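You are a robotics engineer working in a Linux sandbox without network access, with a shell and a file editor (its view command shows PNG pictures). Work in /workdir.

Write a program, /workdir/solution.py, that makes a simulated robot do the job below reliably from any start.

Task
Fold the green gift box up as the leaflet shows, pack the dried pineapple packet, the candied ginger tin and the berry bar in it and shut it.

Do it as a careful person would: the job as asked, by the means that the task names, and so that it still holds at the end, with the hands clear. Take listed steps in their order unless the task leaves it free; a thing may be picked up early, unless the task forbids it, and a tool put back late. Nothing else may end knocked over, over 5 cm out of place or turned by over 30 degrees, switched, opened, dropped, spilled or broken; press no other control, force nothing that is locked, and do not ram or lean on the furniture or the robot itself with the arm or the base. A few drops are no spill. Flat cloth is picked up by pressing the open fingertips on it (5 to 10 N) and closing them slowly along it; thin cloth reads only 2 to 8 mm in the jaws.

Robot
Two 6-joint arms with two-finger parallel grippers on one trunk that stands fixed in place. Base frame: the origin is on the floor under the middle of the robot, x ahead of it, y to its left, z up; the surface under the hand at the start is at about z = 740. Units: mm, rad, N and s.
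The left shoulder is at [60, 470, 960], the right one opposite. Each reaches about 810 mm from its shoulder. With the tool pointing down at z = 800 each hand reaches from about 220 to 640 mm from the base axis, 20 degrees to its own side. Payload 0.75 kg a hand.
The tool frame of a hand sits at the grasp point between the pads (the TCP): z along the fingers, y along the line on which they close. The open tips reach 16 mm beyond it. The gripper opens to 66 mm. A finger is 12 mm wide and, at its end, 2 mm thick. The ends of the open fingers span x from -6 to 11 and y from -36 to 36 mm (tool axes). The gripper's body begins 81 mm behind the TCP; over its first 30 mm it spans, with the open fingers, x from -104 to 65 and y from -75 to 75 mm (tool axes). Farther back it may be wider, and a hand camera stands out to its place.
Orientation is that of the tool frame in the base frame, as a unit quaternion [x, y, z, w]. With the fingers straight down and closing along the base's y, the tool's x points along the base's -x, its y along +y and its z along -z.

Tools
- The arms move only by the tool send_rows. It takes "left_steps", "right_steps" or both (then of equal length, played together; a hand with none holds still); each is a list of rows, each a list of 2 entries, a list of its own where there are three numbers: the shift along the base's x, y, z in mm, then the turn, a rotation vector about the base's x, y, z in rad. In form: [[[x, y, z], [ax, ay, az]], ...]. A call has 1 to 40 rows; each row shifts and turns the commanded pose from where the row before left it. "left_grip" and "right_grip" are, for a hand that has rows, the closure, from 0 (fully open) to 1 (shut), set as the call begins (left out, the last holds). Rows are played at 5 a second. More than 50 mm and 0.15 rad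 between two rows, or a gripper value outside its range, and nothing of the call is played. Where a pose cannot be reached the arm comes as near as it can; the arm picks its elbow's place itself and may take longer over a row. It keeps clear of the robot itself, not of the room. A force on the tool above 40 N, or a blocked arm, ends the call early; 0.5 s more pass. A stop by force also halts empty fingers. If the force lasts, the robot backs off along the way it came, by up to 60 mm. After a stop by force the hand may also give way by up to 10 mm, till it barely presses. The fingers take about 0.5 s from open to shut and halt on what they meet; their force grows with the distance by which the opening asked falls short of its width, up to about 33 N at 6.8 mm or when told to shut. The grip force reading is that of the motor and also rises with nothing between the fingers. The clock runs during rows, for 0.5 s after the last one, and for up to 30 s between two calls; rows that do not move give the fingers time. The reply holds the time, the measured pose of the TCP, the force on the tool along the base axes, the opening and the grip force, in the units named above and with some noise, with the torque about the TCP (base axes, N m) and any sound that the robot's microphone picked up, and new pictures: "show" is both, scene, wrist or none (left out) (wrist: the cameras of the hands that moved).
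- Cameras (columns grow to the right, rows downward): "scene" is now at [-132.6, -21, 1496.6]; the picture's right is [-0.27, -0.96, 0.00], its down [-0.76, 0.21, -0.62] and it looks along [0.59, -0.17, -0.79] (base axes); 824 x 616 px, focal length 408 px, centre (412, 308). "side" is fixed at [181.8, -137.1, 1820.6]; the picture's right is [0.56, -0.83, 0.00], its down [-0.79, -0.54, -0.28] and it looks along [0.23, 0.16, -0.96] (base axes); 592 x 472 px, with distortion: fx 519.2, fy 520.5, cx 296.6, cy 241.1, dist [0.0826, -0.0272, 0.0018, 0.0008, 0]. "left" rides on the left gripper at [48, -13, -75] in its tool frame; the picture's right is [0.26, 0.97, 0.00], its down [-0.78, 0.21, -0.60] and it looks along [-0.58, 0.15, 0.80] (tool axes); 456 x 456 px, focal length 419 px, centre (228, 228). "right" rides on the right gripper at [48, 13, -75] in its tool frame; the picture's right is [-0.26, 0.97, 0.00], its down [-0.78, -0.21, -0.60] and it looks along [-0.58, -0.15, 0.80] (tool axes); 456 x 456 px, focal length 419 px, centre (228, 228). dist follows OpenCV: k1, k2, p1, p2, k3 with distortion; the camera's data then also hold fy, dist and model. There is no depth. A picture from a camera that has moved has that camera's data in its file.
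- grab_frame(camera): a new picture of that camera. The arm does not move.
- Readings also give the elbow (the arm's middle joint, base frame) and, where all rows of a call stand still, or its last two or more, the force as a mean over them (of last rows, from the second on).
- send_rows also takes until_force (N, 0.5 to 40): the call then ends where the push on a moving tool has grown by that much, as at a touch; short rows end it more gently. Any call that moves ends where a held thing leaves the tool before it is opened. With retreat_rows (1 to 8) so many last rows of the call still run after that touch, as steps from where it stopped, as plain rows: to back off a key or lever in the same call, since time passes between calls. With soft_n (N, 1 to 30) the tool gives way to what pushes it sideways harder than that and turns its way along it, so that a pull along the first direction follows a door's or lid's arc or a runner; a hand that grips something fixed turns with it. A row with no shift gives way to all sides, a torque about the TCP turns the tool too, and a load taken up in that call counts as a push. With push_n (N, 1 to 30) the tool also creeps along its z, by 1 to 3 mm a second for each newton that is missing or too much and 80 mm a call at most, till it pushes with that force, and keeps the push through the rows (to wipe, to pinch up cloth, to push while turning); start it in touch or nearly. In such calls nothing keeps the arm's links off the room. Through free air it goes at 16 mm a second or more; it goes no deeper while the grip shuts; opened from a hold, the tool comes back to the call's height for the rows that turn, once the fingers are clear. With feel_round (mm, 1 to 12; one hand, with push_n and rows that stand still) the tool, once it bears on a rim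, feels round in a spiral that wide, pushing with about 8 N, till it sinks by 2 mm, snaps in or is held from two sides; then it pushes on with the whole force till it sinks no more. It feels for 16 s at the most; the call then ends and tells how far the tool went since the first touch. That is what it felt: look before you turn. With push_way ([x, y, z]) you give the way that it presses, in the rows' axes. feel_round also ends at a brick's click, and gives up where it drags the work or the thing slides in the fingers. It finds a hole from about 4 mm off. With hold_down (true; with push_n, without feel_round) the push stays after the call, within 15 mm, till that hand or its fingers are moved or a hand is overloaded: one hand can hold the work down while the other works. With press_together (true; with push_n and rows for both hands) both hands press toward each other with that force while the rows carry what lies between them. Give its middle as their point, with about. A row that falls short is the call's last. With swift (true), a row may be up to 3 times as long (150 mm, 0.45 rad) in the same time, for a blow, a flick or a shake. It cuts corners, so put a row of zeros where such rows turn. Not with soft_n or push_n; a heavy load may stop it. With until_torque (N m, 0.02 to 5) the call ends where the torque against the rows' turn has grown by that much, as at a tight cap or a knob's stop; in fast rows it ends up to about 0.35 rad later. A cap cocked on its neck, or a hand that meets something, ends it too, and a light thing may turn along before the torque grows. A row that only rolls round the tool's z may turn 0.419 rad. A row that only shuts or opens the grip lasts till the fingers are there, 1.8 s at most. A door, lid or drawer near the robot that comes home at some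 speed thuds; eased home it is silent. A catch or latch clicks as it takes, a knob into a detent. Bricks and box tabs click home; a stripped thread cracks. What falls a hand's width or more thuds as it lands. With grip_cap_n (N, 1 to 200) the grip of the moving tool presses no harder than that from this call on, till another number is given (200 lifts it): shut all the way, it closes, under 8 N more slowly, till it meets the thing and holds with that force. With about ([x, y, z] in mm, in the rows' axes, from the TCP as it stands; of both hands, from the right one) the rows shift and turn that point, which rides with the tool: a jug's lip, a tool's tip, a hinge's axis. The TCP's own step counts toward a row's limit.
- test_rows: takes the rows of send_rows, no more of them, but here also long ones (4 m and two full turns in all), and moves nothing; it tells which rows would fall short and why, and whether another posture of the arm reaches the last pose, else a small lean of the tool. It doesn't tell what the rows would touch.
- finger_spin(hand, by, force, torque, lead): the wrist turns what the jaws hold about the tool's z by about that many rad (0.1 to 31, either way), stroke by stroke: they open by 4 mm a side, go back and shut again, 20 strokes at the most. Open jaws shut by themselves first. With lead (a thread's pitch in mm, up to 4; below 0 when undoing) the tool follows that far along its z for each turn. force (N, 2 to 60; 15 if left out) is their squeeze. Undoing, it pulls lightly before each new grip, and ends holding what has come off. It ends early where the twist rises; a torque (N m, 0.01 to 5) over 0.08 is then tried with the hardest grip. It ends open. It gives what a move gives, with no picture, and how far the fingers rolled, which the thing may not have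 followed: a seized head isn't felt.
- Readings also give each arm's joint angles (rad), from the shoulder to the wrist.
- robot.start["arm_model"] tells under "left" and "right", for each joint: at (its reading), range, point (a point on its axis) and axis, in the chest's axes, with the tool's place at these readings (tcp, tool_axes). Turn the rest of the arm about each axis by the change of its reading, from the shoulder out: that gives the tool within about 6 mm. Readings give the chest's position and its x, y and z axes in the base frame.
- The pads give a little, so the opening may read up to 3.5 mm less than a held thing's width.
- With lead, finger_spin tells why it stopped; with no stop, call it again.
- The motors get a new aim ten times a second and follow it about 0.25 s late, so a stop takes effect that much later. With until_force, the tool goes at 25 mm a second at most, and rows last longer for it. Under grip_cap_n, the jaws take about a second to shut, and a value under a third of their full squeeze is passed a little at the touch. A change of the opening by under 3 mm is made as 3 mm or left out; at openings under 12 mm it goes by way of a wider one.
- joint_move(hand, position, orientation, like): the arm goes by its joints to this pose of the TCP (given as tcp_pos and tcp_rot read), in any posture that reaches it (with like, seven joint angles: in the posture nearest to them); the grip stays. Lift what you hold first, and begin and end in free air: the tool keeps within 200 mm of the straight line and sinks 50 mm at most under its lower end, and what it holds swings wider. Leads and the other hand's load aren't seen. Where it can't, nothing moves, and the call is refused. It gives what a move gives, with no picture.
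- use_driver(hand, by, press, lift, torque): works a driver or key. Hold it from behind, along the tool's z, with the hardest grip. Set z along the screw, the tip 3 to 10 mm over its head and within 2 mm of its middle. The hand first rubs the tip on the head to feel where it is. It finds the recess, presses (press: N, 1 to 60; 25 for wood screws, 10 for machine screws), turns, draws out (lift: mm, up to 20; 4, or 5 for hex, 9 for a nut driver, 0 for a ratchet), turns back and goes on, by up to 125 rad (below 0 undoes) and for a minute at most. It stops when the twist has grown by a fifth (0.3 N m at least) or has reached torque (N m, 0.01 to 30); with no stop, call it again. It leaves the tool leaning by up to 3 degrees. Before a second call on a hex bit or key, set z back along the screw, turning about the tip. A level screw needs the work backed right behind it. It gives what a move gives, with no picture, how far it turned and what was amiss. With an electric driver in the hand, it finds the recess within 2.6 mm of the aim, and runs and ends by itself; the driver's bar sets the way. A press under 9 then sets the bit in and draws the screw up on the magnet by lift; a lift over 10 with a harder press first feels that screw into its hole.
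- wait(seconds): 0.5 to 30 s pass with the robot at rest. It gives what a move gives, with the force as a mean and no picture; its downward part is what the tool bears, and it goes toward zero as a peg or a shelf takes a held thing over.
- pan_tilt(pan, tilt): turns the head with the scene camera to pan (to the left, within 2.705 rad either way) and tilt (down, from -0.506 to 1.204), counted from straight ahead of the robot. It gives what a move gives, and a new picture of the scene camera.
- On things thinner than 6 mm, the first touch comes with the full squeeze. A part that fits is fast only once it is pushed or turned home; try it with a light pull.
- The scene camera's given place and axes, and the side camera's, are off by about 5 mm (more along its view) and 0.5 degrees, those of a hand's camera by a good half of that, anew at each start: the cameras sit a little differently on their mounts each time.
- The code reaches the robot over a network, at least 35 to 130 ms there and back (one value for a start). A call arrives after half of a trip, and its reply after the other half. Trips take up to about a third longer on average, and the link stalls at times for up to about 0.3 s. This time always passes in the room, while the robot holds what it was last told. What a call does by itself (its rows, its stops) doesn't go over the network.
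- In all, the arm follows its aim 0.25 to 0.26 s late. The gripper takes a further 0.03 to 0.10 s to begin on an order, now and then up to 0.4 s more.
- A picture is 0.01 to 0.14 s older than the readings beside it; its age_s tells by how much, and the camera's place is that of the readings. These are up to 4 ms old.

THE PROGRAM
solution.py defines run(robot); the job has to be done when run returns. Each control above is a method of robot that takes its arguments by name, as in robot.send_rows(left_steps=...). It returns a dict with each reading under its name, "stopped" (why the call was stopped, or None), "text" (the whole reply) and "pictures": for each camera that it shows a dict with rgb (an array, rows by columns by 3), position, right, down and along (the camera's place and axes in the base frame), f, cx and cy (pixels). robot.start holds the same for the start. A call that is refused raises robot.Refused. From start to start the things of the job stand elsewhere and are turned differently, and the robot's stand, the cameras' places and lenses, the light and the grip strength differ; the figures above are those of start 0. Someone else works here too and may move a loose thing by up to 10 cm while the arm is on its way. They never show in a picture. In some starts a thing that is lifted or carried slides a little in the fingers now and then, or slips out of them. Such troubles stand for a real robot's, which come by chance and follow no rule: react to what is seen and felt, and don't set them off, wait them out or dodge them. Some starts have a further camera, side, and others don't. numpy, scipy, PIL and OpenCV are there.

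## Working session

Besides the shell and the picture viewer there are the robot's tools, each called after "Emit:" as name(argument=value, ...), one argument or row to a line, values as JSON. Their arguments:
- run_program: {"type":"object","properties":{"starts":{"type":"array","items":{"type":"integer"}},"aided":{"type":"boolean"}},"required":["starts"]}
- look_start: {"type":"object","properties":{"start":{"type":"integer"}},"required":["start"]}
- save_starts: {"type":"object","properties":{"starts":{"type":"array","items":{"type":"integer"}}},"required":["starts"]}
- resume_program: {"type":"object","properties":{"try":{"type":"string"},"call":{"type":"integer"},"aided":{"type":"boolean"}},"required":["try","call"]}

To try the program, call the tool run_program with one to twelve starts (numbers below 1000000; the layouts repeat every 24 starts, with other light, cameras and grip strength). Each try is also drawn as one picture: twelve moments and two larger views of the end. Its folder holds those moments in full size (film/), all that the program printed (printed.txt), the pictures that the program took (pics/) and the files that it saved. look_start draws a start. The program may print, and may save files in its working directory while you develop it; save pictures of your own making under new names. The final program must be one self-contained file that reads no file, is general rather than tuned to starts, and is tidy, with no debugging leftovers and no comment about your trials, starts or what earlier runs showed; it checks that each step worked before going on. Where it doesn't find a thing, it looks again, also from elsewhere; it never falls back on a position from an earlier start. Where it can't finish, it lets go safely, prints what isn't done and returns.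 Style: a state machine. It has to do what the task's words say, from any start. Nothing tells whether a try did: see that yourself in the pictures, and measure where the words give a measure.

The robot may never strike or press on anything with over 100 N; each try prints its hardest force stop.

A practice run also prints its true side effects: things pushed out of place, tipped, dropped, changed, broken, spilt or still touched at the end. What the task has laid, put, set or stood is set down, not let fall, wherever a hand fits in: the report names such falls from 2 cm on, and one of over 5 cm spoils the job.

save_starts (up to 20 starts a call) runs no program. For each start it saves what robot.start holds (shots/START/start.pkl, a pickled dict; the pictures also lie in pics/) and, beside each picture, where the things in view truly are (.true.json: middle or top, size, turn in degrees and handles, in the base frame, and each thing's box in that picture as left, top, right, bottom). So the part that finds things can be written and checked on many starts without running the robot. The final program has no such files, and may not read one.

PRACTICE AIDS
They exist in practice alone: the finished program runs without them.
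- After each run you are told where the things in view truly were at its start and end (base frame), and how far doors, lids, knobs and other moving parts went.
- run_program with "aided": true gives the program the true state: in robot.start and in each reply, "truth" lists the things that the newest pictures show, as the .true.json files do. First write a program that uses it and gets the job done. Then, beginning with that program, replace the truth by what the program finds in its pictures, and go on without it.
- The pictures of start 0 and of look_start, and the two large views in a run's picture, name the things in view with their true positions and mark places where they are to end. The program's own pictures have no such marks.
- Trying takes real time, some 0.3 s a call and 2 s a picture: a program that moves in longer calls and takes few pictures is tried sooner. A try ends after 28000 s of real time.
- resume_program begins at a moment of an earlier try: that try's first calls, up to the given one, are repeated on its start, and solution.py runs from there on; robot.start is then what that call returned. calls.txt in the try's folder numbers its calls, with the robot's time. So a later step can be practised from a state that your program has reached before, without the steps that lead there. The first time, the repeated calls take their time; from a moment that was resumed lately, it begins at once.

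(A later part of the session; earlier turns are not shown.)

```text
truly, at the start (base frame, mm): green gift box middle [383.0, -134.0, 741.0], turned -56.0 degrees; dried pineapple packet middle [418.0, 172.0, 753.0], turned -156.0 degrees; green gift box inside top [386.0, -131.0, 742.0], turned -56.0 degrees; candied ginger tin middle [321.0, 162.0, 753.0], turned -87.0 degrees; berry bar middle [572.0, 108.0, 750.0], turned -29.0 degrees; green gift box front wall middle [320.0, -175.0, 741.0], turned to 0.0 degrees (shut 90.0, open 0.0); green gift box left front ear middle [263.0, -87.0, 741.0], turned to -0.0 degrees (shut 90.0, open 0.0); green gift box left outer wall middle [322.0, -41.0, 741.0], turned to -0.0 degrees (shut 90.0, open 0.0); green gift box left inner wall middle [292.0, 4.0, 741.0], turned to -0.0 degrees (shut 90.0, open 0.0); green gift box left wall top middle [306.0, -18.0, 741.0], turned to -0.0 degrees (shut 90.0, open 0.0); green gift box left back ear middle [387.0, -5.0, 741.0], turned to 0.0 degrees (shut 90.0, open 0.0); green gift box back wall middle [446.0, -91.0, 741.0], turned to -0.0 degrees (shut 90.0, open 0.0); green gift box right front ear middle [379.0, -262.0, 741.0], turned to -0.0 degrees (shut 90.0, open 0.0); green gift box left lid wing middle [457.0, 31.0, 741.0], turned to 0.0 degrees (shut 90.0, open 0.0); green gift box right outer wall middle [444.0, -226.0, 741.0], turned to -0.0 degrees (shut 90.0, open 0.0); filler cap middle [330.0, 290.0, 749.0], turned -90.0 degrees
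truly, at the end (base frame, mm): green gift box middle [357.0, 31.0, 741.0], turned -89.0 degrees; dried pineapple packet middle [358.0, 26.0, 755.0], turned 91.0 degrees; green gift box inside top [361.0, 31.0, 742.0], turned -89.0 degrees; candied ginger tin middle [363.0, -18.0, 755.0], turned -145.0 degrees; berry bar middle [355.0, 72.0, 752.0], turned -89.0 degrees; filler cap middle [330.0, 290.0, 749.0], turned -90.0 degrees; chard marker middle [415.0, 325.0, 775.0], turned -90.0 degrees; green gift box left wall top middle [356.0, 114.0, 791.0], turned to 93.7 degrees (shut 90.0, open 0.0); level float middle [325.0, 365.0, 781.0], turned -90.0 degrees; kale marker middle [465.0, 325.0, 775.0], turned -90.0 degrees; green gift box left outer wall middle [356.0, 117.0, 766.0], turned to 89.5 degrees (shut 90.0, open 0.0); green gift box left front ear middle [327.0, 114.0, 765.0], turned to 89.4 degrees (shut 90.0, open 0.0); green gift box left lid wing middle [356.0, 108.0, 771.0], turned to 88.8 degrees (shut 90.0, open 0.0); green gift box left inner wall middle [356.0, 111.0, 766.0], turned to 85.4 degrees (shut 90.0, open 0.0); green gift box left back ear middle [385.0, 114.0, 764.0], turned to 89.5 degrees (shut 90.0, open 0.0); basil marker middle [515.0, 325.0, 775.0], turned -90.0 degrees
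truly, parts that move: green gift box front wall turns from 90 (shut) to 0 (open) degrees: 0 at the start, 0 to 150 on the way, 89.2 at the end; green gift box left front ear turns from 90 (shut) to 0 (open) degrees: -0 at the start, -20.5 to 151.5 on the way, 89.4 at the end; green gift box left outer wall turns from 90 (shut) to 0 (open) degrees: -0 at the start, -1.7 to 90.5 on the way, 89.5 at the end; green gift box left inner wall turns from 90 (shut) to 0 (open) degrees: -0 at the start, -0 to 93.2 on the way, 85.4 at the end; green gift box left wall top turns from 90 (shut) to 0 (open) degrees: -0 at the start, -0.8 to 103.2 on the way, 93.7 at the end; green gift box left back ear turns from 90 (shut) to 0 (open) degrees: 0 at the start, -14.1 to 151.6 on the way, 89.5 at the end; green gift box back wall turns from 90 (shut) to 0 (open) degrees: -0 at the start, -3.6 to 144.6 on the way, 91.3 at the end; green gift box right front ear turns from 90 (shut) to 0 (open) degrees: -0 at the start, -20.5 to 152 on the way, 89.4 at the end
Done: the box is folded, packed and shut

start 6040: the program ran to its end; ended at 1856 s after 753 calls; force stops 0; side effects: none; picture: runs/113_start6040/film.png
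truly, at the start (base frame, mm): green gift box middle [403.0, -293.0, 741.0], turned -156.0 degrees; dried pineapple packet middle [581.0, -33.0, 753.0], turned 158.0 degrees; green gift box inside top [405.0, -297.0, 742.0], turned -156.0 degrees; candied ginger tin middle [366.0, -77.0, 753.0], turned 151.0 degrees; berry bar middle [503.0, 96.0, 750.0], turned 172.0 degrees; green gift box front wall middle [372.0, -224.0, 741.0], turned to 0.0 degrees (shut 90.0, open 0.0); green gift box right front ear middle [277.0, -269.0, 741.0], turned to -0.0 degrees (shut 90.0, open 0.0); green gift box right outer wall middle [302.0, -339.0, 741.0], turned to -0.0 degrees (shut 90.0, open 0.0); filler cap middle [330.0, 190.0, 749.0], turned -90.0 degrees; green gift box back wall middle [434.0, -363.0, 741.0], turned to -0.0 degrees (shut 90.0, open 0.0); green gift box right wall top middle [277.0, -350.0, 741.0], turned to -0.0 degrees (shut 90.0, open 0.0); chard marker middle [415.0, 225.0, 775.0], turned -90.0 degrees; green gift box right back ear middle [337.0, -404.0, 741.0], turned to 0.0 degrees (shut 90.0, open 0.0); green gift box left front ear middle [469.0, -182.0, 741.0], turned to -0.0 degrees (shut 90.0, open 0.0); green gift box left outer wall middle [504.0, -248.0, 741.0], turned to -0.0 degrees (shut 90.0, open 0.0); green gift box right inner wall middle [253.0, -361.0, 741.0], turned to -0.0 degrees (shut 90.0, open 0.0)
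truly, at the end (base frame, mm): green gift box middle [362.0, 36.0, 741.0], turned -91.0 degrees; dried pineapple packet middle [363.0, 31.0, 755.0], turned 89.0 degrees; green gift box inside top [366.0, 36.0, 742.0], turned -91.0 degrees; candied ginger tin middle [362.0, -12.0, 755.0], turned 165.0 degrees; berry bar middle [361.0, 78.0, 752.0], turned 89.0 degrees; level float middle [325.0, 265.0, 781.0], turned -90.0 degrees; chard marker middle [415.0, 225.0, 775.0], turned -90.0 degrees; green gift box left wall top middle [363.0, 120.0, 791.0], turned to 92.9 degrees (shut 90.0, open 0.0); filler cap middle [330.0, 190.0, 749.0], turned -90.0 degrees; kale marker middle [465.0, 225.0, 775.0], turned -90.0 degrees; green gift box left front ear middle [334.0, 120.0, 765.0], turned to 89.4 degrees (shut 90.0, open 0.0); green gift box left outer wall middle [363.0, 122.0, 766.0], turned to 89.5 degrees (shut 90.0, open 0.0); green gift box left lid wing middle [362.0, 114.0, 771.0], turned to 88.8 degrees (shut 90.0, open 0.0); green gift box left inner wall middle [363.0, 117.0, 766.0], turned to 86.3 degrees (shut 90.0, open 0.0); green gift box left back ear middle [392.0, 119.0, 764.0], turned to 89.4 degrees (shut 90.0, open 0.0); basil marker middle [515.0, 225.0, 775.0], turned -90.0 degrees
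truly, parts that move: green gift box front wall turns from 90 (shut) to 0 (open) degrees: 0 at the start, 0 to 150.4 on the way, 89.3 at the end; green gift box right front ear turns from 90 (shut) to 0 (open) degrees: -0 at the start, -21.7 to 152.2 on the way, 89.4 at the end; green gift box right outer wall turns from 90 (shut) to 0 (open) degrees: -0 at the start, -0.6 to 90.5 on the way, 89.5 at the end; green gift box back wall turns from 90 (shut) to 0 (open) degrees: -0 at the start, -3.3 to 134.7 on the way, 91.1 at the end; green gift box right wall top turns from 90 (shut) to 0 (open) degrees: -0 at the start, -0.7 to 103.2 on the way, 96 at the end; green gift box right back ear turns from 90 (shut) to 0 (open) degrees: 0 at the start, -0.3 to 151.7 on the way, 89.4 at the end; green gift box left front ear turns from 90 (shut) to 0 (open) degrees: -0 at the start, -21.7 to 151.1 on the way, 89.4 at the end; green gift box left outer wall turns from 90 (shut) to 0 (open) degrees: -0 at the start, -0.8 to 90.1 on the way, 89.5 at the end
Done: the box is folded, packed and shut

start 6041: the program ran to its end; ended at 1732 s after 694 calls; force stops 0; side effects: none; picture: runs/113_start6041/film.png
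truly, at the start (base frame, mm): green gift box middle [384.0, -245.0, 741.0], turned -60.0 degrees; dried pineapple packet middle [369.0, 37.0, 753.0], turned 116.0 degrees; green gift box inside top [388.0, -243.0, 742.0], turned -60.0 degrees; candied ginger tin middle [598.0, 69.0, 753.0], turned 172.0 degrees; berry bar middle [399.0, 133.0, 750.0], turned -82.0 degrees; green gift box right front ear middle [373.0, -373.0, 741.0], turned to -0.0 degrees (shut 90.0, open 0.0); green gift box right outer wall middle [440.0, -340.0, 741.0], turned to -0.0 degrees (shut 90.0, open 0.0); green gift box front wall middle [319.0, -283.0, 741.0], turned to 0.0 degrees (shut 90.0, open 0.0); green gift box right wall top middle [454.0, -364.0, 741.0], turned to -0.0 degrees (shut 90.0, open 0.0); green gift box right inner wall middle [467.0, -387.0, 741.0], turned to -0.0 degrees (shut 90.0, open 0.0); green gift box right back ear middle [502.0, -298.0, 741.0], turned to 0.0 degrees (shut 90.0, open 0.0); green gift box back wall middle [450.0, -206.0, 741.0], turned to -0.0 degrees (shut 90.0, open 0.0); green gift box left front ear middle [267.0, -191.0, 741.0], turned to -0.0 degrees (shut 90.0, open 0.0); filler cap middle [330.0, 190.0, 749.0], turned -90.0 degrees; green gift box left outer wall middle [328.0, -149.0, 741.0], turned to -0.0 degrees (shut 90.0, open 0.0); green gift box right lid wing middle [564.0, -250.0, 741.0], turned to 0.0 degrees (shut 90.0, open 0.0)
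truly, at the end (base frame, mm): green gift box middle [368.0, 28.0, 741.0], turned -91.0 degrees; dried pineapple packet middle [368.0, 25.0, 755.0], turned 91.0 degrees; green gift box inside top [372.0, 28.0, 742.0], turned -91.0 degrees; candied ginger tin middle [369.0, -16.0, 755.0], turned -67.0 degrees; berry bar middle [369.0, 71.0, 752.0], turned 90.0 degrees; level float middle [325.0, 265.0, 781.0], turned -90.0 degrees; chard marker middle [415.0, 225.0, 775.0], turned -90.0 degrees; filler cap middle [330.0, 190.0, 749.0], turned -90.0 degrees; green gift box left wall top middle [369.0, 111.0, 791.0], turned to 90.1 degrees (shut 90.0, open 0.0); kale marker middle [465.0, 225.0, 775.0], turned -90.0 degrees; green gift box left front ear middle [340.0, 112.0, 765.0], turned to 89.4 degrees (shut 90.0, open 0.0); green gift box left outer wall middle [369.0, 114.0, 766.0], turned to 89.5 degrees (shut 90.0, open 0.0); green gift box left lid wing middle [368.0, 106.0, 771.0], turned to 88.8 degrees (shut 90.0, open 0.0); green gift box left inner wall middle [369.0, 109.0, 767.0], turned to 89.1 degrees (shut 90.0, open 0.0); green gift box left back ear middle [398.0, 111.0, 764.0], turned to 89.4 degrees (shut 90.0, open 0.0); basil marker middle [515.0, 225.0, 775.0], turned -90.0 degrees
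truly, parts that move: green gift box right front ear turns from 90 (shut) to 0 (open) degrees: -0 at the start, -17.9 to 152.3 on the way, 89.4 at the end; green gift box right outer wall turns from 90 (shut) to 0 (open) degrees: -0 at the start, -0.5 to 90.5 on the way, 89.5 at the end; green gift box front wall turns from 90 (shut) to 0 (open) degrees: 0 at the start, 0 to 149.1 on the way, 89.3 at the end; green gift box right wall top turns from 90 (shut) to 0 (open) degrees: -0 at the start, -0.4 to 103.2 on the way, 96.3 at the end; green gift box right inner wall turns from 90 (shut) to 0 (open) degrees: -0 at the start, -0.1 to 91.9 on the way, 82.9 at the end; green gift box right back ear turns from 90 (shut) to 0 (open) degrees: 0 at the start, -0.8 to 151.1 on the way, 89.5 at the end; green gift box back wall turns from 90 (shut) to 0 (open) degrees: -0 at the start, -3.3 to 137.6 on the way, 90.9 at the end; green gift box left front ear turns from 90 (shut) to 0 (open) degrees: -0 at the start, -17.9 to 151.2 on the way, 89.4 at the end
Done: the box is folded, packed and shut

start 6042: the program ran to its end; ended at 2064 s after 783 calls; force stops 0; side effects: none; picture: runs/113_start6042/film.png
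truly, at the start (base frame, mm): green gift box middle [463.0, -220.0, 741.0], turned 156.0 degrees; dried pineapple packet middle [432.0, -48.0, 753.0], turned 87.0 degrees; green gift box inside top [461.0, -223.0, 742.0], turned 156.0 degrees; candied ginger tin middle [415.0, 159.0, 753.0], turned -85.0 degrees; berry bar middle [603.0, 177.0, 750.0], turned 98.0 degrees; green gift box right outer wall middle [361.0, -175.0, 741.0], turned to -0.0 degrees (shut 90.0, open 0.0); green gift box right back ear middle [336.0, -245.0, 741.0], turned to 0.0 degrees (shut 90.0, open 0.0); green gift box right wall top middle [336.0, -164.0, 741.0], turned to -0.0 degrees (shut 90.0, open 0.0); green gift box back wall middle [432.0, -289.0, 741.0], turned to -0.0 degrees (shut 90.0, open 0.0); green gift box right inner wall middle [312.0, -153.0, 741.0], turned to -0.0 degrees (shut 90.0, open 0.0); green gift box right front ear middle [396.0, -109.0, 741.0], turned to -0.0 degrees (shut 90.0, open 0.0); green gift box right lid wing middle [314.0, -321.0, 741.0], turned to 0.0 degrees (shut 90.0, open 0.0); green gift box front wall middle [493.0, -150.0, 741.0], turned to 0.0 degrees (shut 90.0, open 0.0); green gift box lid middle [402.0, -358.0, 741.0], turned to -0.0 degrees (shut 90.0, open 0.0); green gift box left back ear middle [529.0, -330.0, 741.0], turned to 0.0 degrees (shut 90.0, open 0.0); green gift box left outer wall middle [564.0, -264.0, 741.0], turned to -0.0 degrees (shut 90.0, open 0.0)
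truly, at the end (base frame, mm): green gift box middle [394.0, 2.0, 741.0], turned -151.0 degrees; dried pineapple packet middle [391.0, 1.0, 755.0], turned 29.0 degrees; green gift box inside top [395.0, -1.0, 742.0], turned -151.0 degrees; candied ginger tin middle [352.0, -20.0, 755.0], turned -11.0 degrees; berry bar middle [603.0, 177.0, 750.0], turned 98.0 degrees; level float middle [375.0, 315.0, 781.0], turned -90.0 degrees; filler cap middle [380.0, 240.0, 749.0], turned -90.0 degrees; green gift box right lid wing middle [366.0, -129.0, 812.0], turned to 53.2 degrees (shut 90.0, open 0.0); chard marker middle [465.0, 275.0, 775.0], turned -90.0 degrees; kale marker middle [515.0, 275.0, 775.0], turned -90.0 degrees; green gift box tuck flap middle [478.0, -148.0, 806.0], turned to 0.4 degrees (shut 90.0, open 0.0); green gift box front wall middle [368.0, 47.0, 766.0], turned to 89.4 degrees (shut 90.0, open 0.0); green gift box lid middle [443.0, -86.0, 797.0], turned to -82.5 degrees (shut 90.0, open 0.0); green gift box left front ear middle [452.0, 69.0, 765.0], turned to 89.4 degrees (shut 90.0, open 0.0); basil marker middle [565.0, 275.0, 775.0], turned -90.0 degrees; green gift box right wall top middle [320.0, -39.0, 791.0], turned to 87.7 degrees (shut 90.0, open 0.0)
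truly, parts that move: green gift box right outer wall turns from 90 (shut) to 0 (open) degrees: -0 at the start, -2.4 to 90.5 on the way, 89.4 at the end; green gift box right back ear turns from 90 (shut) to 0 (open) degrees: 0 at the start, -19.5 to 152 on the way, 89.4 at the end; green gift box right wall top turns from 90 (shut) to 0 (open) degrees: -0 at the start, -0.4 to 103.2 on the way, 87.7 at the end; green gift box back wall turns from 90 (shut) to 0 (open) degrees: -0 at the start, -3.2 to 146 on the way, 89.2 at the end; green gift box right inner wall turns from 90 (shut) to 0 (open) degrees: -0 at the start, -0 to 94.6 on the way, 91.5 at the end; green gift box right front ear turns from 90 (shut) to 0 (open) degrees: -0 at the start, -18.5 to 151 on the way, 89.4 at the end; green gift box right lid wing turns from 90 (shut) to 0 (open) degrees: 0 at the start, 0 to 126.7 on the way, 53.2 at the end; green gift box front wall turns from 90 (shut) to 0 (open) degrees: 0 at the start, 0 to 149.3 on the way, 89.4 at the end
Trouble while trying to pack the goods: the berry bar is not where it was
Not done: could not pack the goods

start 6043: the program ran to its end; ended at 1605 s after 677 calls; force stops 0; side effects: none; picture: runs/113_start6043/film.png
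truly, at the start (base frame, mm): green gift box middle [348.0, -102.0, 741.0], turned -65.0 degrees; dried pineapple packet middle [547.0, 117.0, 753.0], turned 40.0 degrees; green gift box inside top [352.0, -100.0, 742.0], turned -65.0 degrees; candied ginger tin middle [386.0, 311.0, 753.0], turned -148.0 degrees; berry bar middle [488.0, 211.0, 750.0], turned 47.0 degrees; green gift box left front ear middle [236.0, -38.0, 741.0], turned to -0.0 degrees (shut 90.0, open 0.0); green gift box left outer wall middle [301.0, -1.0, 741.0], turned to -0.0 degrees (shut 90.0, open 0.0); green gift box left wall top middle [290.0, 24.0, 741.0], turned to -0.0 degrees (shut 90.0, open 0.0); green gift box front wall middle [280.0, -134.0, 741.0], turned to 0.0 degrees (shut 90.0, open 0.0); green gift box left inner wall middle [279.0, 48.0, 741.0], turned to -0.0 degrees (shut 90.0, open 0.0); green gift box left back ear middle [371.0, 25.0, 741.0], turned to 0.0 degrees (shut 90.0, open 0.0); green gift box back wall middle [417.0, -70.0, 741.0], turned to -0.0 degrees (shut 90.0, open 0.0); green gift box right front ear middle [325.0, -229.0, 741.0], turned to -0.0 degrees (shut 90.0, open 0.0); green gift box right outer wall middle [395.0, -202.0, 741.0], turned to -0.0 degrees (shut 90.0, open 0.0); green gift box left lid wing middle [446.0, 50.0, 741.0], turned to 0.0 degrees (shut 90.0, open 0.0); green gift box lid middle [485.0, -38.0, 741.0], turned to -0.0 degrees (shut 90.0, open 0.0)
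truly, at the end (base frame, mm): green gift box middle [366.0, 40.0, 741.0], turned -93.0 degrees; dried pineapple packet middle [363.0, 31.0, 755.0], turned 88.0 degrees; green gift box inside top [370.0, 40.0, 742.0], turned -93.0 degrees; candied ginger tin middle [365.0, -11.0, 755.0], turned 126.0 degrees; berry bar middle [366.0, 75.0, 752.0], turned -93.0 degrees; green gift box left wall top middle [370.0, 124.0, 791.0], turned to 91.3 degrees (shut 90.0, open 0.0); green gift box left front ear middle [341.0, 126.0, 765.0], turned to 89.4 degrees (shut 90.0, open 0.0); green gift box left outer wall middle [370.0, 126.0, 766.0], turned to 89.5 degrees (shut 90.0, open 0.0); green gift box left lid wing middle [369.0, 118.0, 771.0], turned to 88.8 degrees (shut 90.0, open 0.0); vent cap middle [420.0, -375.0, 750.0], turned -90.0 degrees; green gift box left inner wall middle [370.0, 121.0, 767.0], turned to 87.8 degrees (shut 90.0, open 0.0); chard marker middle [365.0, 425.0, 775.0], turned -90.0 degrees; filler cap middle [280.0, 390.0, 749.0], turned -90.0 degrees; green gift box left back ear middle [399.0, 122.0, 764.0], turned to 89.4 degrees (shut 90.0, open 0.0); kale marker middle [415.0, 425.0, 775.0], turned -90.0 degrees; lamp post middle [531.0, 398.0, 835.0], turned -90.0 degrees
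truly, parts that move: green gift box left front ear turns from 90 (shut) to 0 (open) degrees: -0 at the start, -23.8 to 151.4 on the way, 89.4 at the end; green gift box left outer wall turns from 90 (shut) to 0 (open) degrees: -0 at the start, -0.6 to 90.5 on the way, 89.5 at the end; green gift box left wall top turns from 90 (shut) to 0 (open) degrees: -0 at the start, -0.7 to 103.4 on the way, 91.3 at the end; green gift box front wall turns from 90 (shut) to 0 (open) degrees: 0 at the start, 0 to 151.2 on the way, 89.4 at the end; green gift box left inner wall turns from 90 (shut) to 0 (open) degrees: -0 at the start, -0 to 106.4 on the way, 87.8 at the end; green gift box left back ear turns from 90 (shut) to 0 (open) degrees: 0 at the start, -12.3 to 151.5 on the way, 89.4 at the end; green gift box back wall turns from 90 (shut) to 0 (open) degrees: -0 at the start, -3.2 to 143.6 on the way, 90.9 at the end; green gift box right front ear turns from 90 (shut) to 0 (open) degrees: -0 at the start, -23.8 to 150.4 on the way, 89.4 at the end
Trouble while trying to pack the goods: a move fell short: stopped in row 5 (left hand): the held thing left the tool; the commanded pose is now the measured one
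Done: the box is folded, packed and shut

start 6044: the program ran to its end; ended at 1650 s after 669 calls; force stops 0; side effects: none; picture: runs/113_start6044/film.png
truly, at the start (base frame, mm): green gift box middle [336.0, -126.0, 741.0], turned -93.0 degrees; dried pineapple packet middle [341.0, 231.0, 753.0], turned -126.0 degrees; green gift box inside top [340.0, -126.0, 742.0], turned -93.0 degrees; candied ginger tin middle [494.0, 229.0, 753.0], turned 179.0 degrees; berry bar middle [639.0, 116.0, 750.0], turned 141.0 degrees; green gift box front wall middle [261.0, -122.0, 741.0], turned to -0.0 degrees (shut 90.0, open 0.0); green gift box left front ear middle [268.0, -17.0, 741.0], turned to -0.0 degrees (shut 90.0, open 0.0); green gift box left outer wall middle [342.0, -15.0, 741.0], turned to -0.0 degrees (shut 90.0, open 0.0); green gift box left inner wall middle [345.0, 38.0, 741.0], turned to 0.0 degrees (shut 90.0, open 0.0); green gift box left wall top middle [344.0, 12.0, 741.0], turned to -0.0 degrees (shut 90.0, open 0.0); green gift box left back ear middle [416.0, -25.0, 741.0], turned to 0.0 degrees (shut 90.0, open 0.0); green gift box back wall middle [412.0, -130.0, 741.0], turned to -0.0 degrees (shut 90.0, open 0.0); green gift box right front ear middle [256.0, -227.0, 741.0], turned to -0.0 degrees (shut 90.0, open 0.0); filler cap middle [330.0, 340.0, 749.0], turned -90.0 degrees; green gift box right outer wall middle [330.0, -237.0, 741.0], turned to -0.0 degrees (shut 90.0, open 0.0); chard marker middle [415.0, 375.0, 775.0], turned -90.0 degrees
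truly, at the end (base frame, mm): green gift box middle [374.0, 41.0, 741.0], turned -94.0 degrees; dried pineapple packet middle [375.0, 35.0, 755.0], turned -93.0 degrees; green gift box inside top [378.0, 41.0, 742.0], turned -94.0 degrees; candied ginger tin middle [370.0, -14.0, 755.0], turned 85.0 degrees; berry bar middle [373.0, 80.0, 752.0], turned 86.0 degrees; filler cap middle [330.0, 340.0, 749.0], turned -90.0 degrees; green gift box left wall top middle [379.0, 125.0, 791.0], turned to 91.8 degrees (shut 90.0, open 0.0); chard marker middle [415.0, 375.0, 775.0], turned -90.0 degrees; level float middle [325.0, 415.0, 781.0], turned -90.0 degrees; green gift box left front ear middle [350.0, 127.0, 765.0], turned to 89.4 degrees (shut 90.0, open 0.0); green gift box left outer wall middle [379.0, 127.0, 766.0], turned to 89.5 degrees (shut 90.0, open 0.0); green gift box left lid wing middle [378.0, 119.0, 771.0], turned to 88.8 degrees (shut 90.0, open 0.0); green gift box left inner wall middle [379.0, 122.0, 767.0], turned to 87.4 degrees (shut 90.0, open 0.0); kale marker middle [465.0, 375.0, 775.0], turned -90.0 degrees; green gift box left back ear middle [408.0, 123.0, 764.0], turned to 89.4 degrees (shut 90.0, open 0.0); green gift box lid middle [374.0, 41.0, 789.0], turned to 91.5 degrees (shut 90.0, open 0.0)
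truly, parts that move: green gift box front wall turns from 90 (shut) to 0 (open) degrees: -0 at the start, -0 to 153.1 on the way, 89.6 at the end; green gift box left front ear turns from 90 (shut) to 0 (open) degrees: -0 at the start, -27.5 to 151.6 on the way, 89.4 at the end; green gift box left outer wall turns from 90 (shut) to 0 (open) degrees: -0 at the start, -1.1 to 90.5 on the way, 89.5 at the end; green gift box left inner wall turns from 90 (shut) to 0 (open) degrees: 0 at the start, 0 to 94.5 on the way, 87.4 at the end; green gift box left wall top turns from 90 (shut) to 0 (open) degrees: -0 at the start, -0.6 to 103 on the way, 91.8 at the end; green gift box left back ear turns from 90 (shut) to 0 (open) degrees: 0 at the start, -13.3 to 151.8 on the way, 89.4 at the end; green gift box back wall turns from 90 (shut) to 0 (open) degrees: -0 at the start, -3.4 to 144.2 on the way, 90.9 at the end; green gift box right front ear turns from 90 (shut) to 0 (open) degrees: -0 at the start, -27.5 to 149.3 on the way, 89.4 at the end
Done: the box is folded, packed and shut

start 6045: the program ran to its end; ended at 1744 s after 703 calls; force stops 0; side effects: none; picture: runs/113_start6045/film.png
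truly, at the start (base frame, mm): green gift box middle [399.0, 27.0, 741.0], turned -124.0 degrees; dried pineapple packet middle [285.0, 315.0, 753.0], turned 16.0 degrees; green gift box inside top [403.0, 25.0, 742.0], turned -124.0 degrees; candied ginger tin middle [396.0, 267.0, 753.0], turned -160.0 degrees; berry bar middle [530.0, 200.0, 751.0], turned 179.0 degrees; lamp post middle [531.0, 398.0, 835.0], turned -90.0 degrees; lamp post middle [531.0, 452.0, 835.0], turned -90.0 degrees; kale marker middle [415.0, 425.0, 775.0], turned -90.0 degrees; chard marker middle [365.0, 425.0, 775.0], turned -90.0 degrees; basil marker middle [465.0, 425.0, 775.0], turned -90.0 degrees; green gift box right outer wall middle [338.0, -65.0, 741.0], turned to -0.0 degrees (shut 90.0, open 0.0); green gift box right front ear middle [279.0, -19.0, 741.0], turned to -0.0 degrees (shut 90.0, open 0.0); green gift box right wall top middle [323.0, -88.0, 741.0], turned to -0.0 degrees (shut 90.0, open 0.0); green gift box front wall middle [336.0, 69.0, 741.0], turned to -0.0 degrees (shut 90.0, open 0.0); green gift box right back ear middle [403.0, -102.0, 741.0], turned to 0.0 degrees (shut 90.0, open 0.0); green gift box right inner wall middle [308.0, -110.0, 741.0], turned to -0.0 degrees (shut 90.0, open 0.0)
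truly, at the end (base frame, mm): green gift box middle [369.0, 31.0, 741.0], turned -93.0 degrees; dried pineapple packet middle [369.0, 30.0, 755.0], turned 86.0 degrees; green gift box inside top [373.0, 30.0, 742.0], turned -93.0 degrees; candied ginger tin middle [369.0, -15.0, 755.0], turned 107.0 degrees; berry bar middle [370.0, 73.0, 752.0], turned -93.0 degrees; green gift box left wall top middle [373.0, 114.0, 791.0], turned to 92.0 degrees (shut 90.0, open 0.0); chard marker middle [365.0, 425.0, 775.0], turned -90.0 degrees; filler cap middle [280.0, 390.0, 749.0], turned -90.0 degrees; vent cap middle [420.0, -375.0, 750.0], turned -90.0 degrees; green gift box left front ear middle [344.0, 116.0, 765.0], turned to 89.4 degrees (shut 90.0, open 0.0); green gift box left outer wall middle [373.0, 117.0, 766.0], turned to 89.5 degrees (shut 90.0, open 0.0); green gift box left lid wing middle [372.0, 109.0, 771.0], turned to 88.8 degrees (shut 90.0, open 0.0); green gift box left inner wall middle [373.0, 111.0, 767.0], turned to 87.1 degrees (shut 90.0, open 0.0); kale marker middle [415.0, 425.0, 775.0], turned -90.0 degrees; green gift box left back ear middle [402.0, 113.0, 764.0], turned to 89.4 degrees (shut 90.0, open 0.0); lamp post middle [531.0, 398.0, 835.0], turned -90.0 degrees
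truly, parts that move: green gift box right outer wall turns from 90 (shut) to 0 (open) degrees: -0 at the start, -1.5 to 90.5 on the way, 89.5 at the end; green gift box right front ear turns from 90 (shut) to 0 (open) degrees: -0 at the start, -22.1 to 150.4 on the way, 89.4 at the end; green gift box right wall top turns from 90 (shut) to 0 (open) degrees: -0 at the start, -0.5 to 103.4 on the way, 96.3 at the end; green gift box front wall turns from 90 (shut) to 0 (open) degrees: -0 at the start, -0 to 150.6 on the way, 89.3 at the end; green gift box right back ear turns from 90 (shut) to 0 (open) degrees: 0 at the start, -16.9 to 153.1 on the way, 89.5 at the end; green gift box right inner wall turns from 90 (shut) to 0 (open) degrees: -0 at the start, -0 to 93 on the way, 82.9 at the end; green gift box back wall turns from 90 (shut) to 0 (open) degrees: -0 at the start, -3.3 to 145.2 on the way, 90.9 at the end; green gift box right lid wing turns from 90 (shut) to 0 (open) degrees: 0 at the start, 0 to 148.4 on the way, 88.8 at the end
Trouble while trying to pack the goods: the pineapple packet is not where it was
Trouble while trying to pack the goods: a move fell short: stopped in row 5 (left hand): the held thing left the tool; the commanded pose is now the measured one
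Done: the box is folded, packed and shut

start 6046: the program ran to its end; ended at 1878 s after 740 calls; force stops 0; side effects: none; picture: runs/113_start6046/film.png
truly, at the start (base frame, mm): green gift box middle [460.0, -219.0, 741.0], turned -178.0 degrees; dried pineapple packet middle [384.0, -49.0, 753.0], turned -11.0 degrees; green gift box inside top [461.0, -223.0, 742.0], turned -178.0 degrees; candied ginger tin middle [518.0, 109.0, 753.0], turned -97.0 degrees; berry bar middle [612.0, 119.0, 750.0], turned -179.0 degrees; green gift box back wall middle [463.0, -295.0, 741.0], turned to -0.0 degrees (shut 90.0, open 0.0); green gift box right back ear middle [358.0, -297.0, 741.0], turned to 0.0 degrees (shut 90.0, open 0.0); green gift box lid middle [466.0, -369.0, 741.0], turned to -0.0 degrees (shut 90.0, open 0.0); filler cap middle [380.0, 190.0, 749.0], turned -90.0 degrees; green gift box right lid wing middle [370.0, -374.0, 741.0], turned to 0.0 degrees (shut 90.0, open 0.0); green gift box right outer wall middle [350.0, -222.0, 741.0], turned to -0.0 degrees (shut 90.0, open 0.0); green gift box right wall top middle [322.0, -223.0, 741.0], turned to -0.0 degrees (shut 90.0, open 0.0); chard marker middle [465.0, 225.0, 775.0], turned -90.0 degrees; green gift box left back ear middle [568.0, -289.0, 741.0], turned to 0.0 degrees (shut 90.0, open 0.0); green gift box tuck flap middle [468.0, -441.0, 741.0], turned to -0.0 degrees (shut 90.0, open 0.0); green gift box left lid wing middle [561.0, -368.0, 741.0], turned to 0.0 degrees (shut 90.0, open 0.0)
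truly, at the end (base frame, mm): green gift box middle [371.0, 32.0, 741.0], turned -93.0 degrees; dried pineapple packet middle [373.0, 26.0, 755.0], turned 88.0 degrees; green gift box inside top [375.0, 31.0, 742.0], turned -93.0 degrees; candied ginger tin middle [367.0, -18.0, 755.0], turned 124.0 degrees; berry bar middle [371.0, 71.0, 752.0], turned -93.0 degrees; level float middle [375.0, 265.0, 781.0], turned -90.0 degrees; green gift box left wall top middle [375.0, 115.0, 791.0], turned to 89.1 degrees (shut 90.0, open 0.0); filler cap middle [380.0, 191.0, 749.0], turned -89.0 degrees; chard marker middle [465.0, 225.0, 775.0], turned -90.0 degrees; green gift box left front ear middle [346.0, 117.0, 765.0], turned to 89.4 degrees (shut 90.0, open 0.0); green gift box left outer wall middle [375.0, 118.0, 766.0], turned to 89.5 degrees (shut 90.0, open 0.0); green gift box left lid wing middle [374.0, 109.0, 771.0], turned to 88.8 degrees (shut 90.0, open 0.0); green gift box left inner wall middle [375.0, 112.0, 767.0], turned to 90.0 degrees (shut 90.0, open 0.0); green gift box left back ear middle [404.0, 114.0, 764.0], turned to 89.4 degrees (shut 90.0, open 0.0); kale marker middle [515.0, 225.0, 775.0], turned -90.0 degrees; green gift box lid middle [371.0, 32.0, 789.0], turned to 91.5 degrees (shut 90.0, open 0.0)
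truly, parts that move: green gift box back wall turns from 90 (shut) to 0 (open) degrees: -0 at the start, -3.4 to 144.4 on the way, 90.9 at the end; green gift box right back ear turns from 90 (shut) to 0 (open) degrees: 0 at the start, -13.9 to 153.7 on the way, 89.4 at the end; green gift box lid turns from 90 (shut) to 0 (open) degrees: -0 at the start, -84 to 91.5 on the way, 91.5 at the end; green gift box right lid wing turns from 90 (shut) to 0 (open) degrees: 0 at the start, 0 to 148.7 on the way, 88.8 at the end; green gift box right outer wall turns from 90 (shut) to 0 (open) degrees: -0 at the start, -1.8 to 90.5 on the way, 89.5 at the end; green gift box right wall top turns from 90 (shut) to 0 (open) degrees: -0 at the start, -0.6 to 101 on the way, 94.9 at the end; green gift box left back ear turns from 90 (shut) to 0 (open) degrees: 0 at the start, -13.9 to 151.3 on the way, 89.4 at the end; green gift box tuck flap turns from 90 (shut) to 0 (open) degrees: -0 at the start, -20.2 to 123.9 on the way, 88 at the end
Done: the box is folded, packed and shut

start 6047: the program ran to its end; ended at 1751 s after 721 calls; force stops 0; side effects: none; picture: runs/113_start6047/film.png
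truly, at the start (base frame, mm): green gift box middle [491.0, -249.0, 741.0], turned -110.0 degrees; dried pineapple packet middle [401.0, 39.0, 753.0], turned -80.0 degrees; green gift box inside top [495.0, -250.0, 742.0], turned -110.0 degrees; candied ginger tin middle [615.0, 87.0, 753.0], turned -91.0 degrees; berry bar middle [494.0, 113.0, 750.0], turned -130.0 degrees; filler cap middle [380.0, 190.0, 749.0], turned -90.0 degrees; chard marker middle [465.0, 225.0, 775.0], turned -90.0 degrees; level float middle [375.0, 265.0, 781.0], turned -90.0 degrees; kale marker middle [515.0, 225.0, 775.0], turned -90.0 degrees; green gift box right front ear middle [385.0, -323.0, 741.0], turned to -0.0 degrees (shut 90.0, open 0.0); green gift box front wall middle [420.0, -223.0, 741.0], turned to 0.0 degrees (shut 90.0, open 0.0); green gift box left front ear middle [456.0, -124.0, 741.0], turned to -0.0 degrees (shut 90.0, open 0.0); basil marker middle [565.0, 225.0, 775.0], turned -90.0 degrees; green gift box right outer wall middle [453.0, -353.0, 741.0], turned to -0.0 degrees (shut 90.0, open 0.0); lamp post middle [631.0, 198.0, 835.0], turned -90.0 degrees; green gift box right wall top middle [444.0, -379.0, 741.0], turned to -0.0 degrees (shut 90.0, open 0.0)
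truly, at the end (base frame, mm): green gift box middle [366.0, 36.0, 741.0], turned -90.0 degrees; dried pineapple packet middle [367.0, 28.0, 755.0], turned -91.0 degrees; green gift box inside top [370.0, 36.0, 742.0], turned -90.0 degrees; candied ginger tin middle [367.0, -12.0, 755.0], turned 99.0 degrees; berry bar middle [368.0, 79.0, 752.0], turned -91.0 degrees; level float middle [375.0, 265.0, 781.0], turned -90.0 degrees; green gift box left wall top middle [367.0, 119.0, 791.0], turned to 92.6 degrees (shut 90.0, open 0.0); filler cap middle [381.0, 202.0, 749.0], turned -84.0 degrees; chard marker middle [465.0, 225.0, 775.0], turned -90.0 degrees; green gift box left front ear middle [338.0, 119.0, 765.0], turned to 89.4 degrees (shut 90.0, open 0.0); green gift box left outer wall middle [367.0, 122.0, 766.0], turned to 89.5 degrees (shut 90.0, open 0.0); green gift box left lid wing middle [366.0, 113.0, 771.0], turned to 88.8 degrees (shut 90.0, open 0.0); green gift box left inner wall middle [367.0, 116.0, 766.0], turned to 86.6 degrees (shut 90.0, open 0.0); green gift box left back ear middle [396.0, 119.0, 764.0], turned to 89.4 degrees (shut 90.0, open 0.0); kale marker middle [515.0, 225.0, 775.0], turned -90.0 degrees; green gift box lid middle [367.0, 36.0, 789.0], turned to 91.5 degrees (shut 90.0, open 0.0)
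truly, parts that move: green gift box right front ear turns from 90 (shut) to 0 (open) degrees: -0 at the start, -22.4 to 152.5 on the way, 89.4 at the end; green gift box front wall turns from 90 (shut) to 0 (open) degrees: 0 at the start, 0 to 150.7 on the way, 89.4 at the end; green gift box left front ear turns from 90 (shut) to 0 (open) degrees: -0 at the start, -22.4 to 152.3 on the way, 89.4 at the end; green gift box right outer wall turns from 90 (shut) to 0 (open) degrees: -0 at the start, -1.4 to 90.4 on the way, 89.5 at the end; green gift box right wall top turns from 90 (shut) to 0 (open) degrees: -0 at the start, -0.5 to 100.5 on the way, 96.7 at the end; green gift box right inner wall turns from 90 (shut) to 0 (open) degrees: -0 at the start, -0 to 95.9 on the way, 82.4 at the end; green gift box left inner wall turns from 90 (shut) to 0 (open) degrees: -0 at the start, -0 to 97.2 on the way, 86.6 at the end; green gift box left wall top turns from 90 (shut) to 0 (open) degrees: -0 at the start, -0.7 to 103.6 on the way, 92.6 at the end
Trouble while trying to pack the goods: the ginger tin is not where it was
Done: the box is folded, packed and shut
```

```bash
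cd /workdir && cat runs/113_start6042/printed.txt; ls runs/113_start6042 runs/113_start6042/pics | tail -40; tail -130 runs/113_start6042/calls.txt | cut -c1-200
```

```text
Trouble while trying to pack the goods: the berry bar is not where it was
Not done: could not pack the goods
762_left.json
762_left.png
766_left.json
766_left.png
772_scene.json
772_scene.png
773_left.json
773_left.png
774_right.json
774_right.png
775_left.json
775_left.png
777_left.json
777_left.png
781_left.json
781_left.png
787_scene.json
787_scene.png
788_left.json
788_left.png
789_right.json
789_right.png
790_left.json
790_left.png
792_left.json
792_left.png
796_left.json
796_left.png
802_scene.json
802_scene.png
803_left.json
803_left.png
804_right.json
804_right.png
805_left.json
805_left.png
807_left.json
807_left.png
811_left.json
811_left.png
654 1727.2 s send_rows
655 1731.8 s send_rows
656 1739.3 s send_rows
657 1740.5 s send_rows
658 1741.7 s send_rows
659 1741.8 s grab_frame
660 1743.1 s send_rows
661 1744.5 s send_rows
662 1745.7 s send_rows
663 1751.3 s send_rows
664 1752.9 s send_rows
665 1753.0 s grab_frame
666 1753.4 s grab_frame
667 1753.6 s grab_frame
668 1760.5 s send_rows
669 1765.8 s send_rows
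670 1770.5 s send_rows
671 1778.2 s send_rows
672 1779.3 s send_rows
673 1779.4 s grab_frame
674 1780.8 s send_rows
675 1782.2 s send_rows
676 1783.4 s send_rows
677 1789.0 s send_rows
678 1790.6 s send_rows
679 1790.7 s grab_frame
680 1791.1 s grab_frame
681 1791.3 s grab_frame
682 1798.8 s send_rows
683 1804.1 s send_rows
684 1808.8 s send_rows
685 1816.5 s send_rows
686 1817.6 s send_rows
687 1818.8 s send_rows
688 1818.9 s grab_frame
689 1820.2 s send_rows
690 1821.6 s send_rows
691 1822.8 s send_rows
692 1828.5 s send_rows
693 1830.1 s send_rows
694 1830.2 s grab_frame
695 1830.6 s grab_frame
696 1830.8 s grab_frame
697 1837.4 s send_rows
698 1842.7 s send_rows
699 1847.3 s send_rows
700 1854.9 s send_rows
701 1856.1 s send_rows
702 1857.3 s send_rows
703 1857.3 s grab_frame
704 1858.7 s send_rows
705 1860.1 s send_rows
706 1861.3 s send_rows
707 1867.0 s send_rows
708 1868.6 s send_rows
709 1868.7 s grab_frame
710 1869.1 s grab_frame
711 1869.3 s grab_frame
712 1876.2 s send_rows
713 1881.4 s send_rows
714 1886.1 s send_rows
715 1894.3 s send_rows
716 1895.5 s send_rows
717 1896.7 s send_rows
718 1897.9 s send_rows
719 1897.9 s grab_frame
720 1899.3 s send_rows
721 1900.7 s send_rows
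722 1901.8 s send_rows
723 1907.5 s send_rows
724 1909.1 s send_rows
725 1909.2 s grab_frame
726 1909.6 s grab_frame
727 1909.8 s grab_frame
728 1916.7 s send_rows
729 1922.0 s send_rows
730 1926.7 s send_rows
731 1934.9 s send_rows
732 1936.1 s send_rows
733 1937.3 s send_rows
734 1937.4 s grab_frame
735 1938.7 s send_rows
736 1940.1 s send_rows
737 1941.3 s send_rows
738 1947.0 s send_rows
739 1948.6 s send_rows
740 1948.7 s grab_frame
741 1949.0 s grab_frame
742 1949.2 s grab_frame
743 1956.2 s send_rows
744 1961.4 s send_rows
745 1966.1 s send_rows
746 1973.8 s send_rows
747 1975.0 s send_rows
748 1976.1 s send_rows
749 1976.2 s grab_frame
750 1977.6 s send_rows
751 1979.0 s send_rows
752 1980.1 s send_rows
753 1985.8 s send_rows
754 1987.4 s send_rows
755 1987.5 s grab_frame
756 1987.9 s grab_frame
757 1988.1 s grab_frame
758 1995.0 s send_rows
759 2000.2 s send_rows
760 2004.8 s send_rows
761 2012.3 s send_rows
762 2013.5 s send_rows
763 2014.7 s send_rows
764 2014.7 s grab_frame
765 2016.1 s send_rows
766 2017.5 s send_rows
767 2018.6 s send_rows
768 2024.3 s send_rows
769 2025.9 s send_rows
770 2026.0 s grab_frame
771 2026.3 s grab_frame
772 2026.6 s grab_frame
773 2033.5 s send_rows
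774 2038.9 s send_rows
775 2043.6 s send_rows
776 2051.8 s send_rows
777 2053.0 s send_rows
778 2054.2 s send_rows
779 2054.3 s grab_frame
780 2055.6 s send_rows
781 2057.0 s send_rows
782 2058.2 s send_rows
783 2063.8 s send_rows
```

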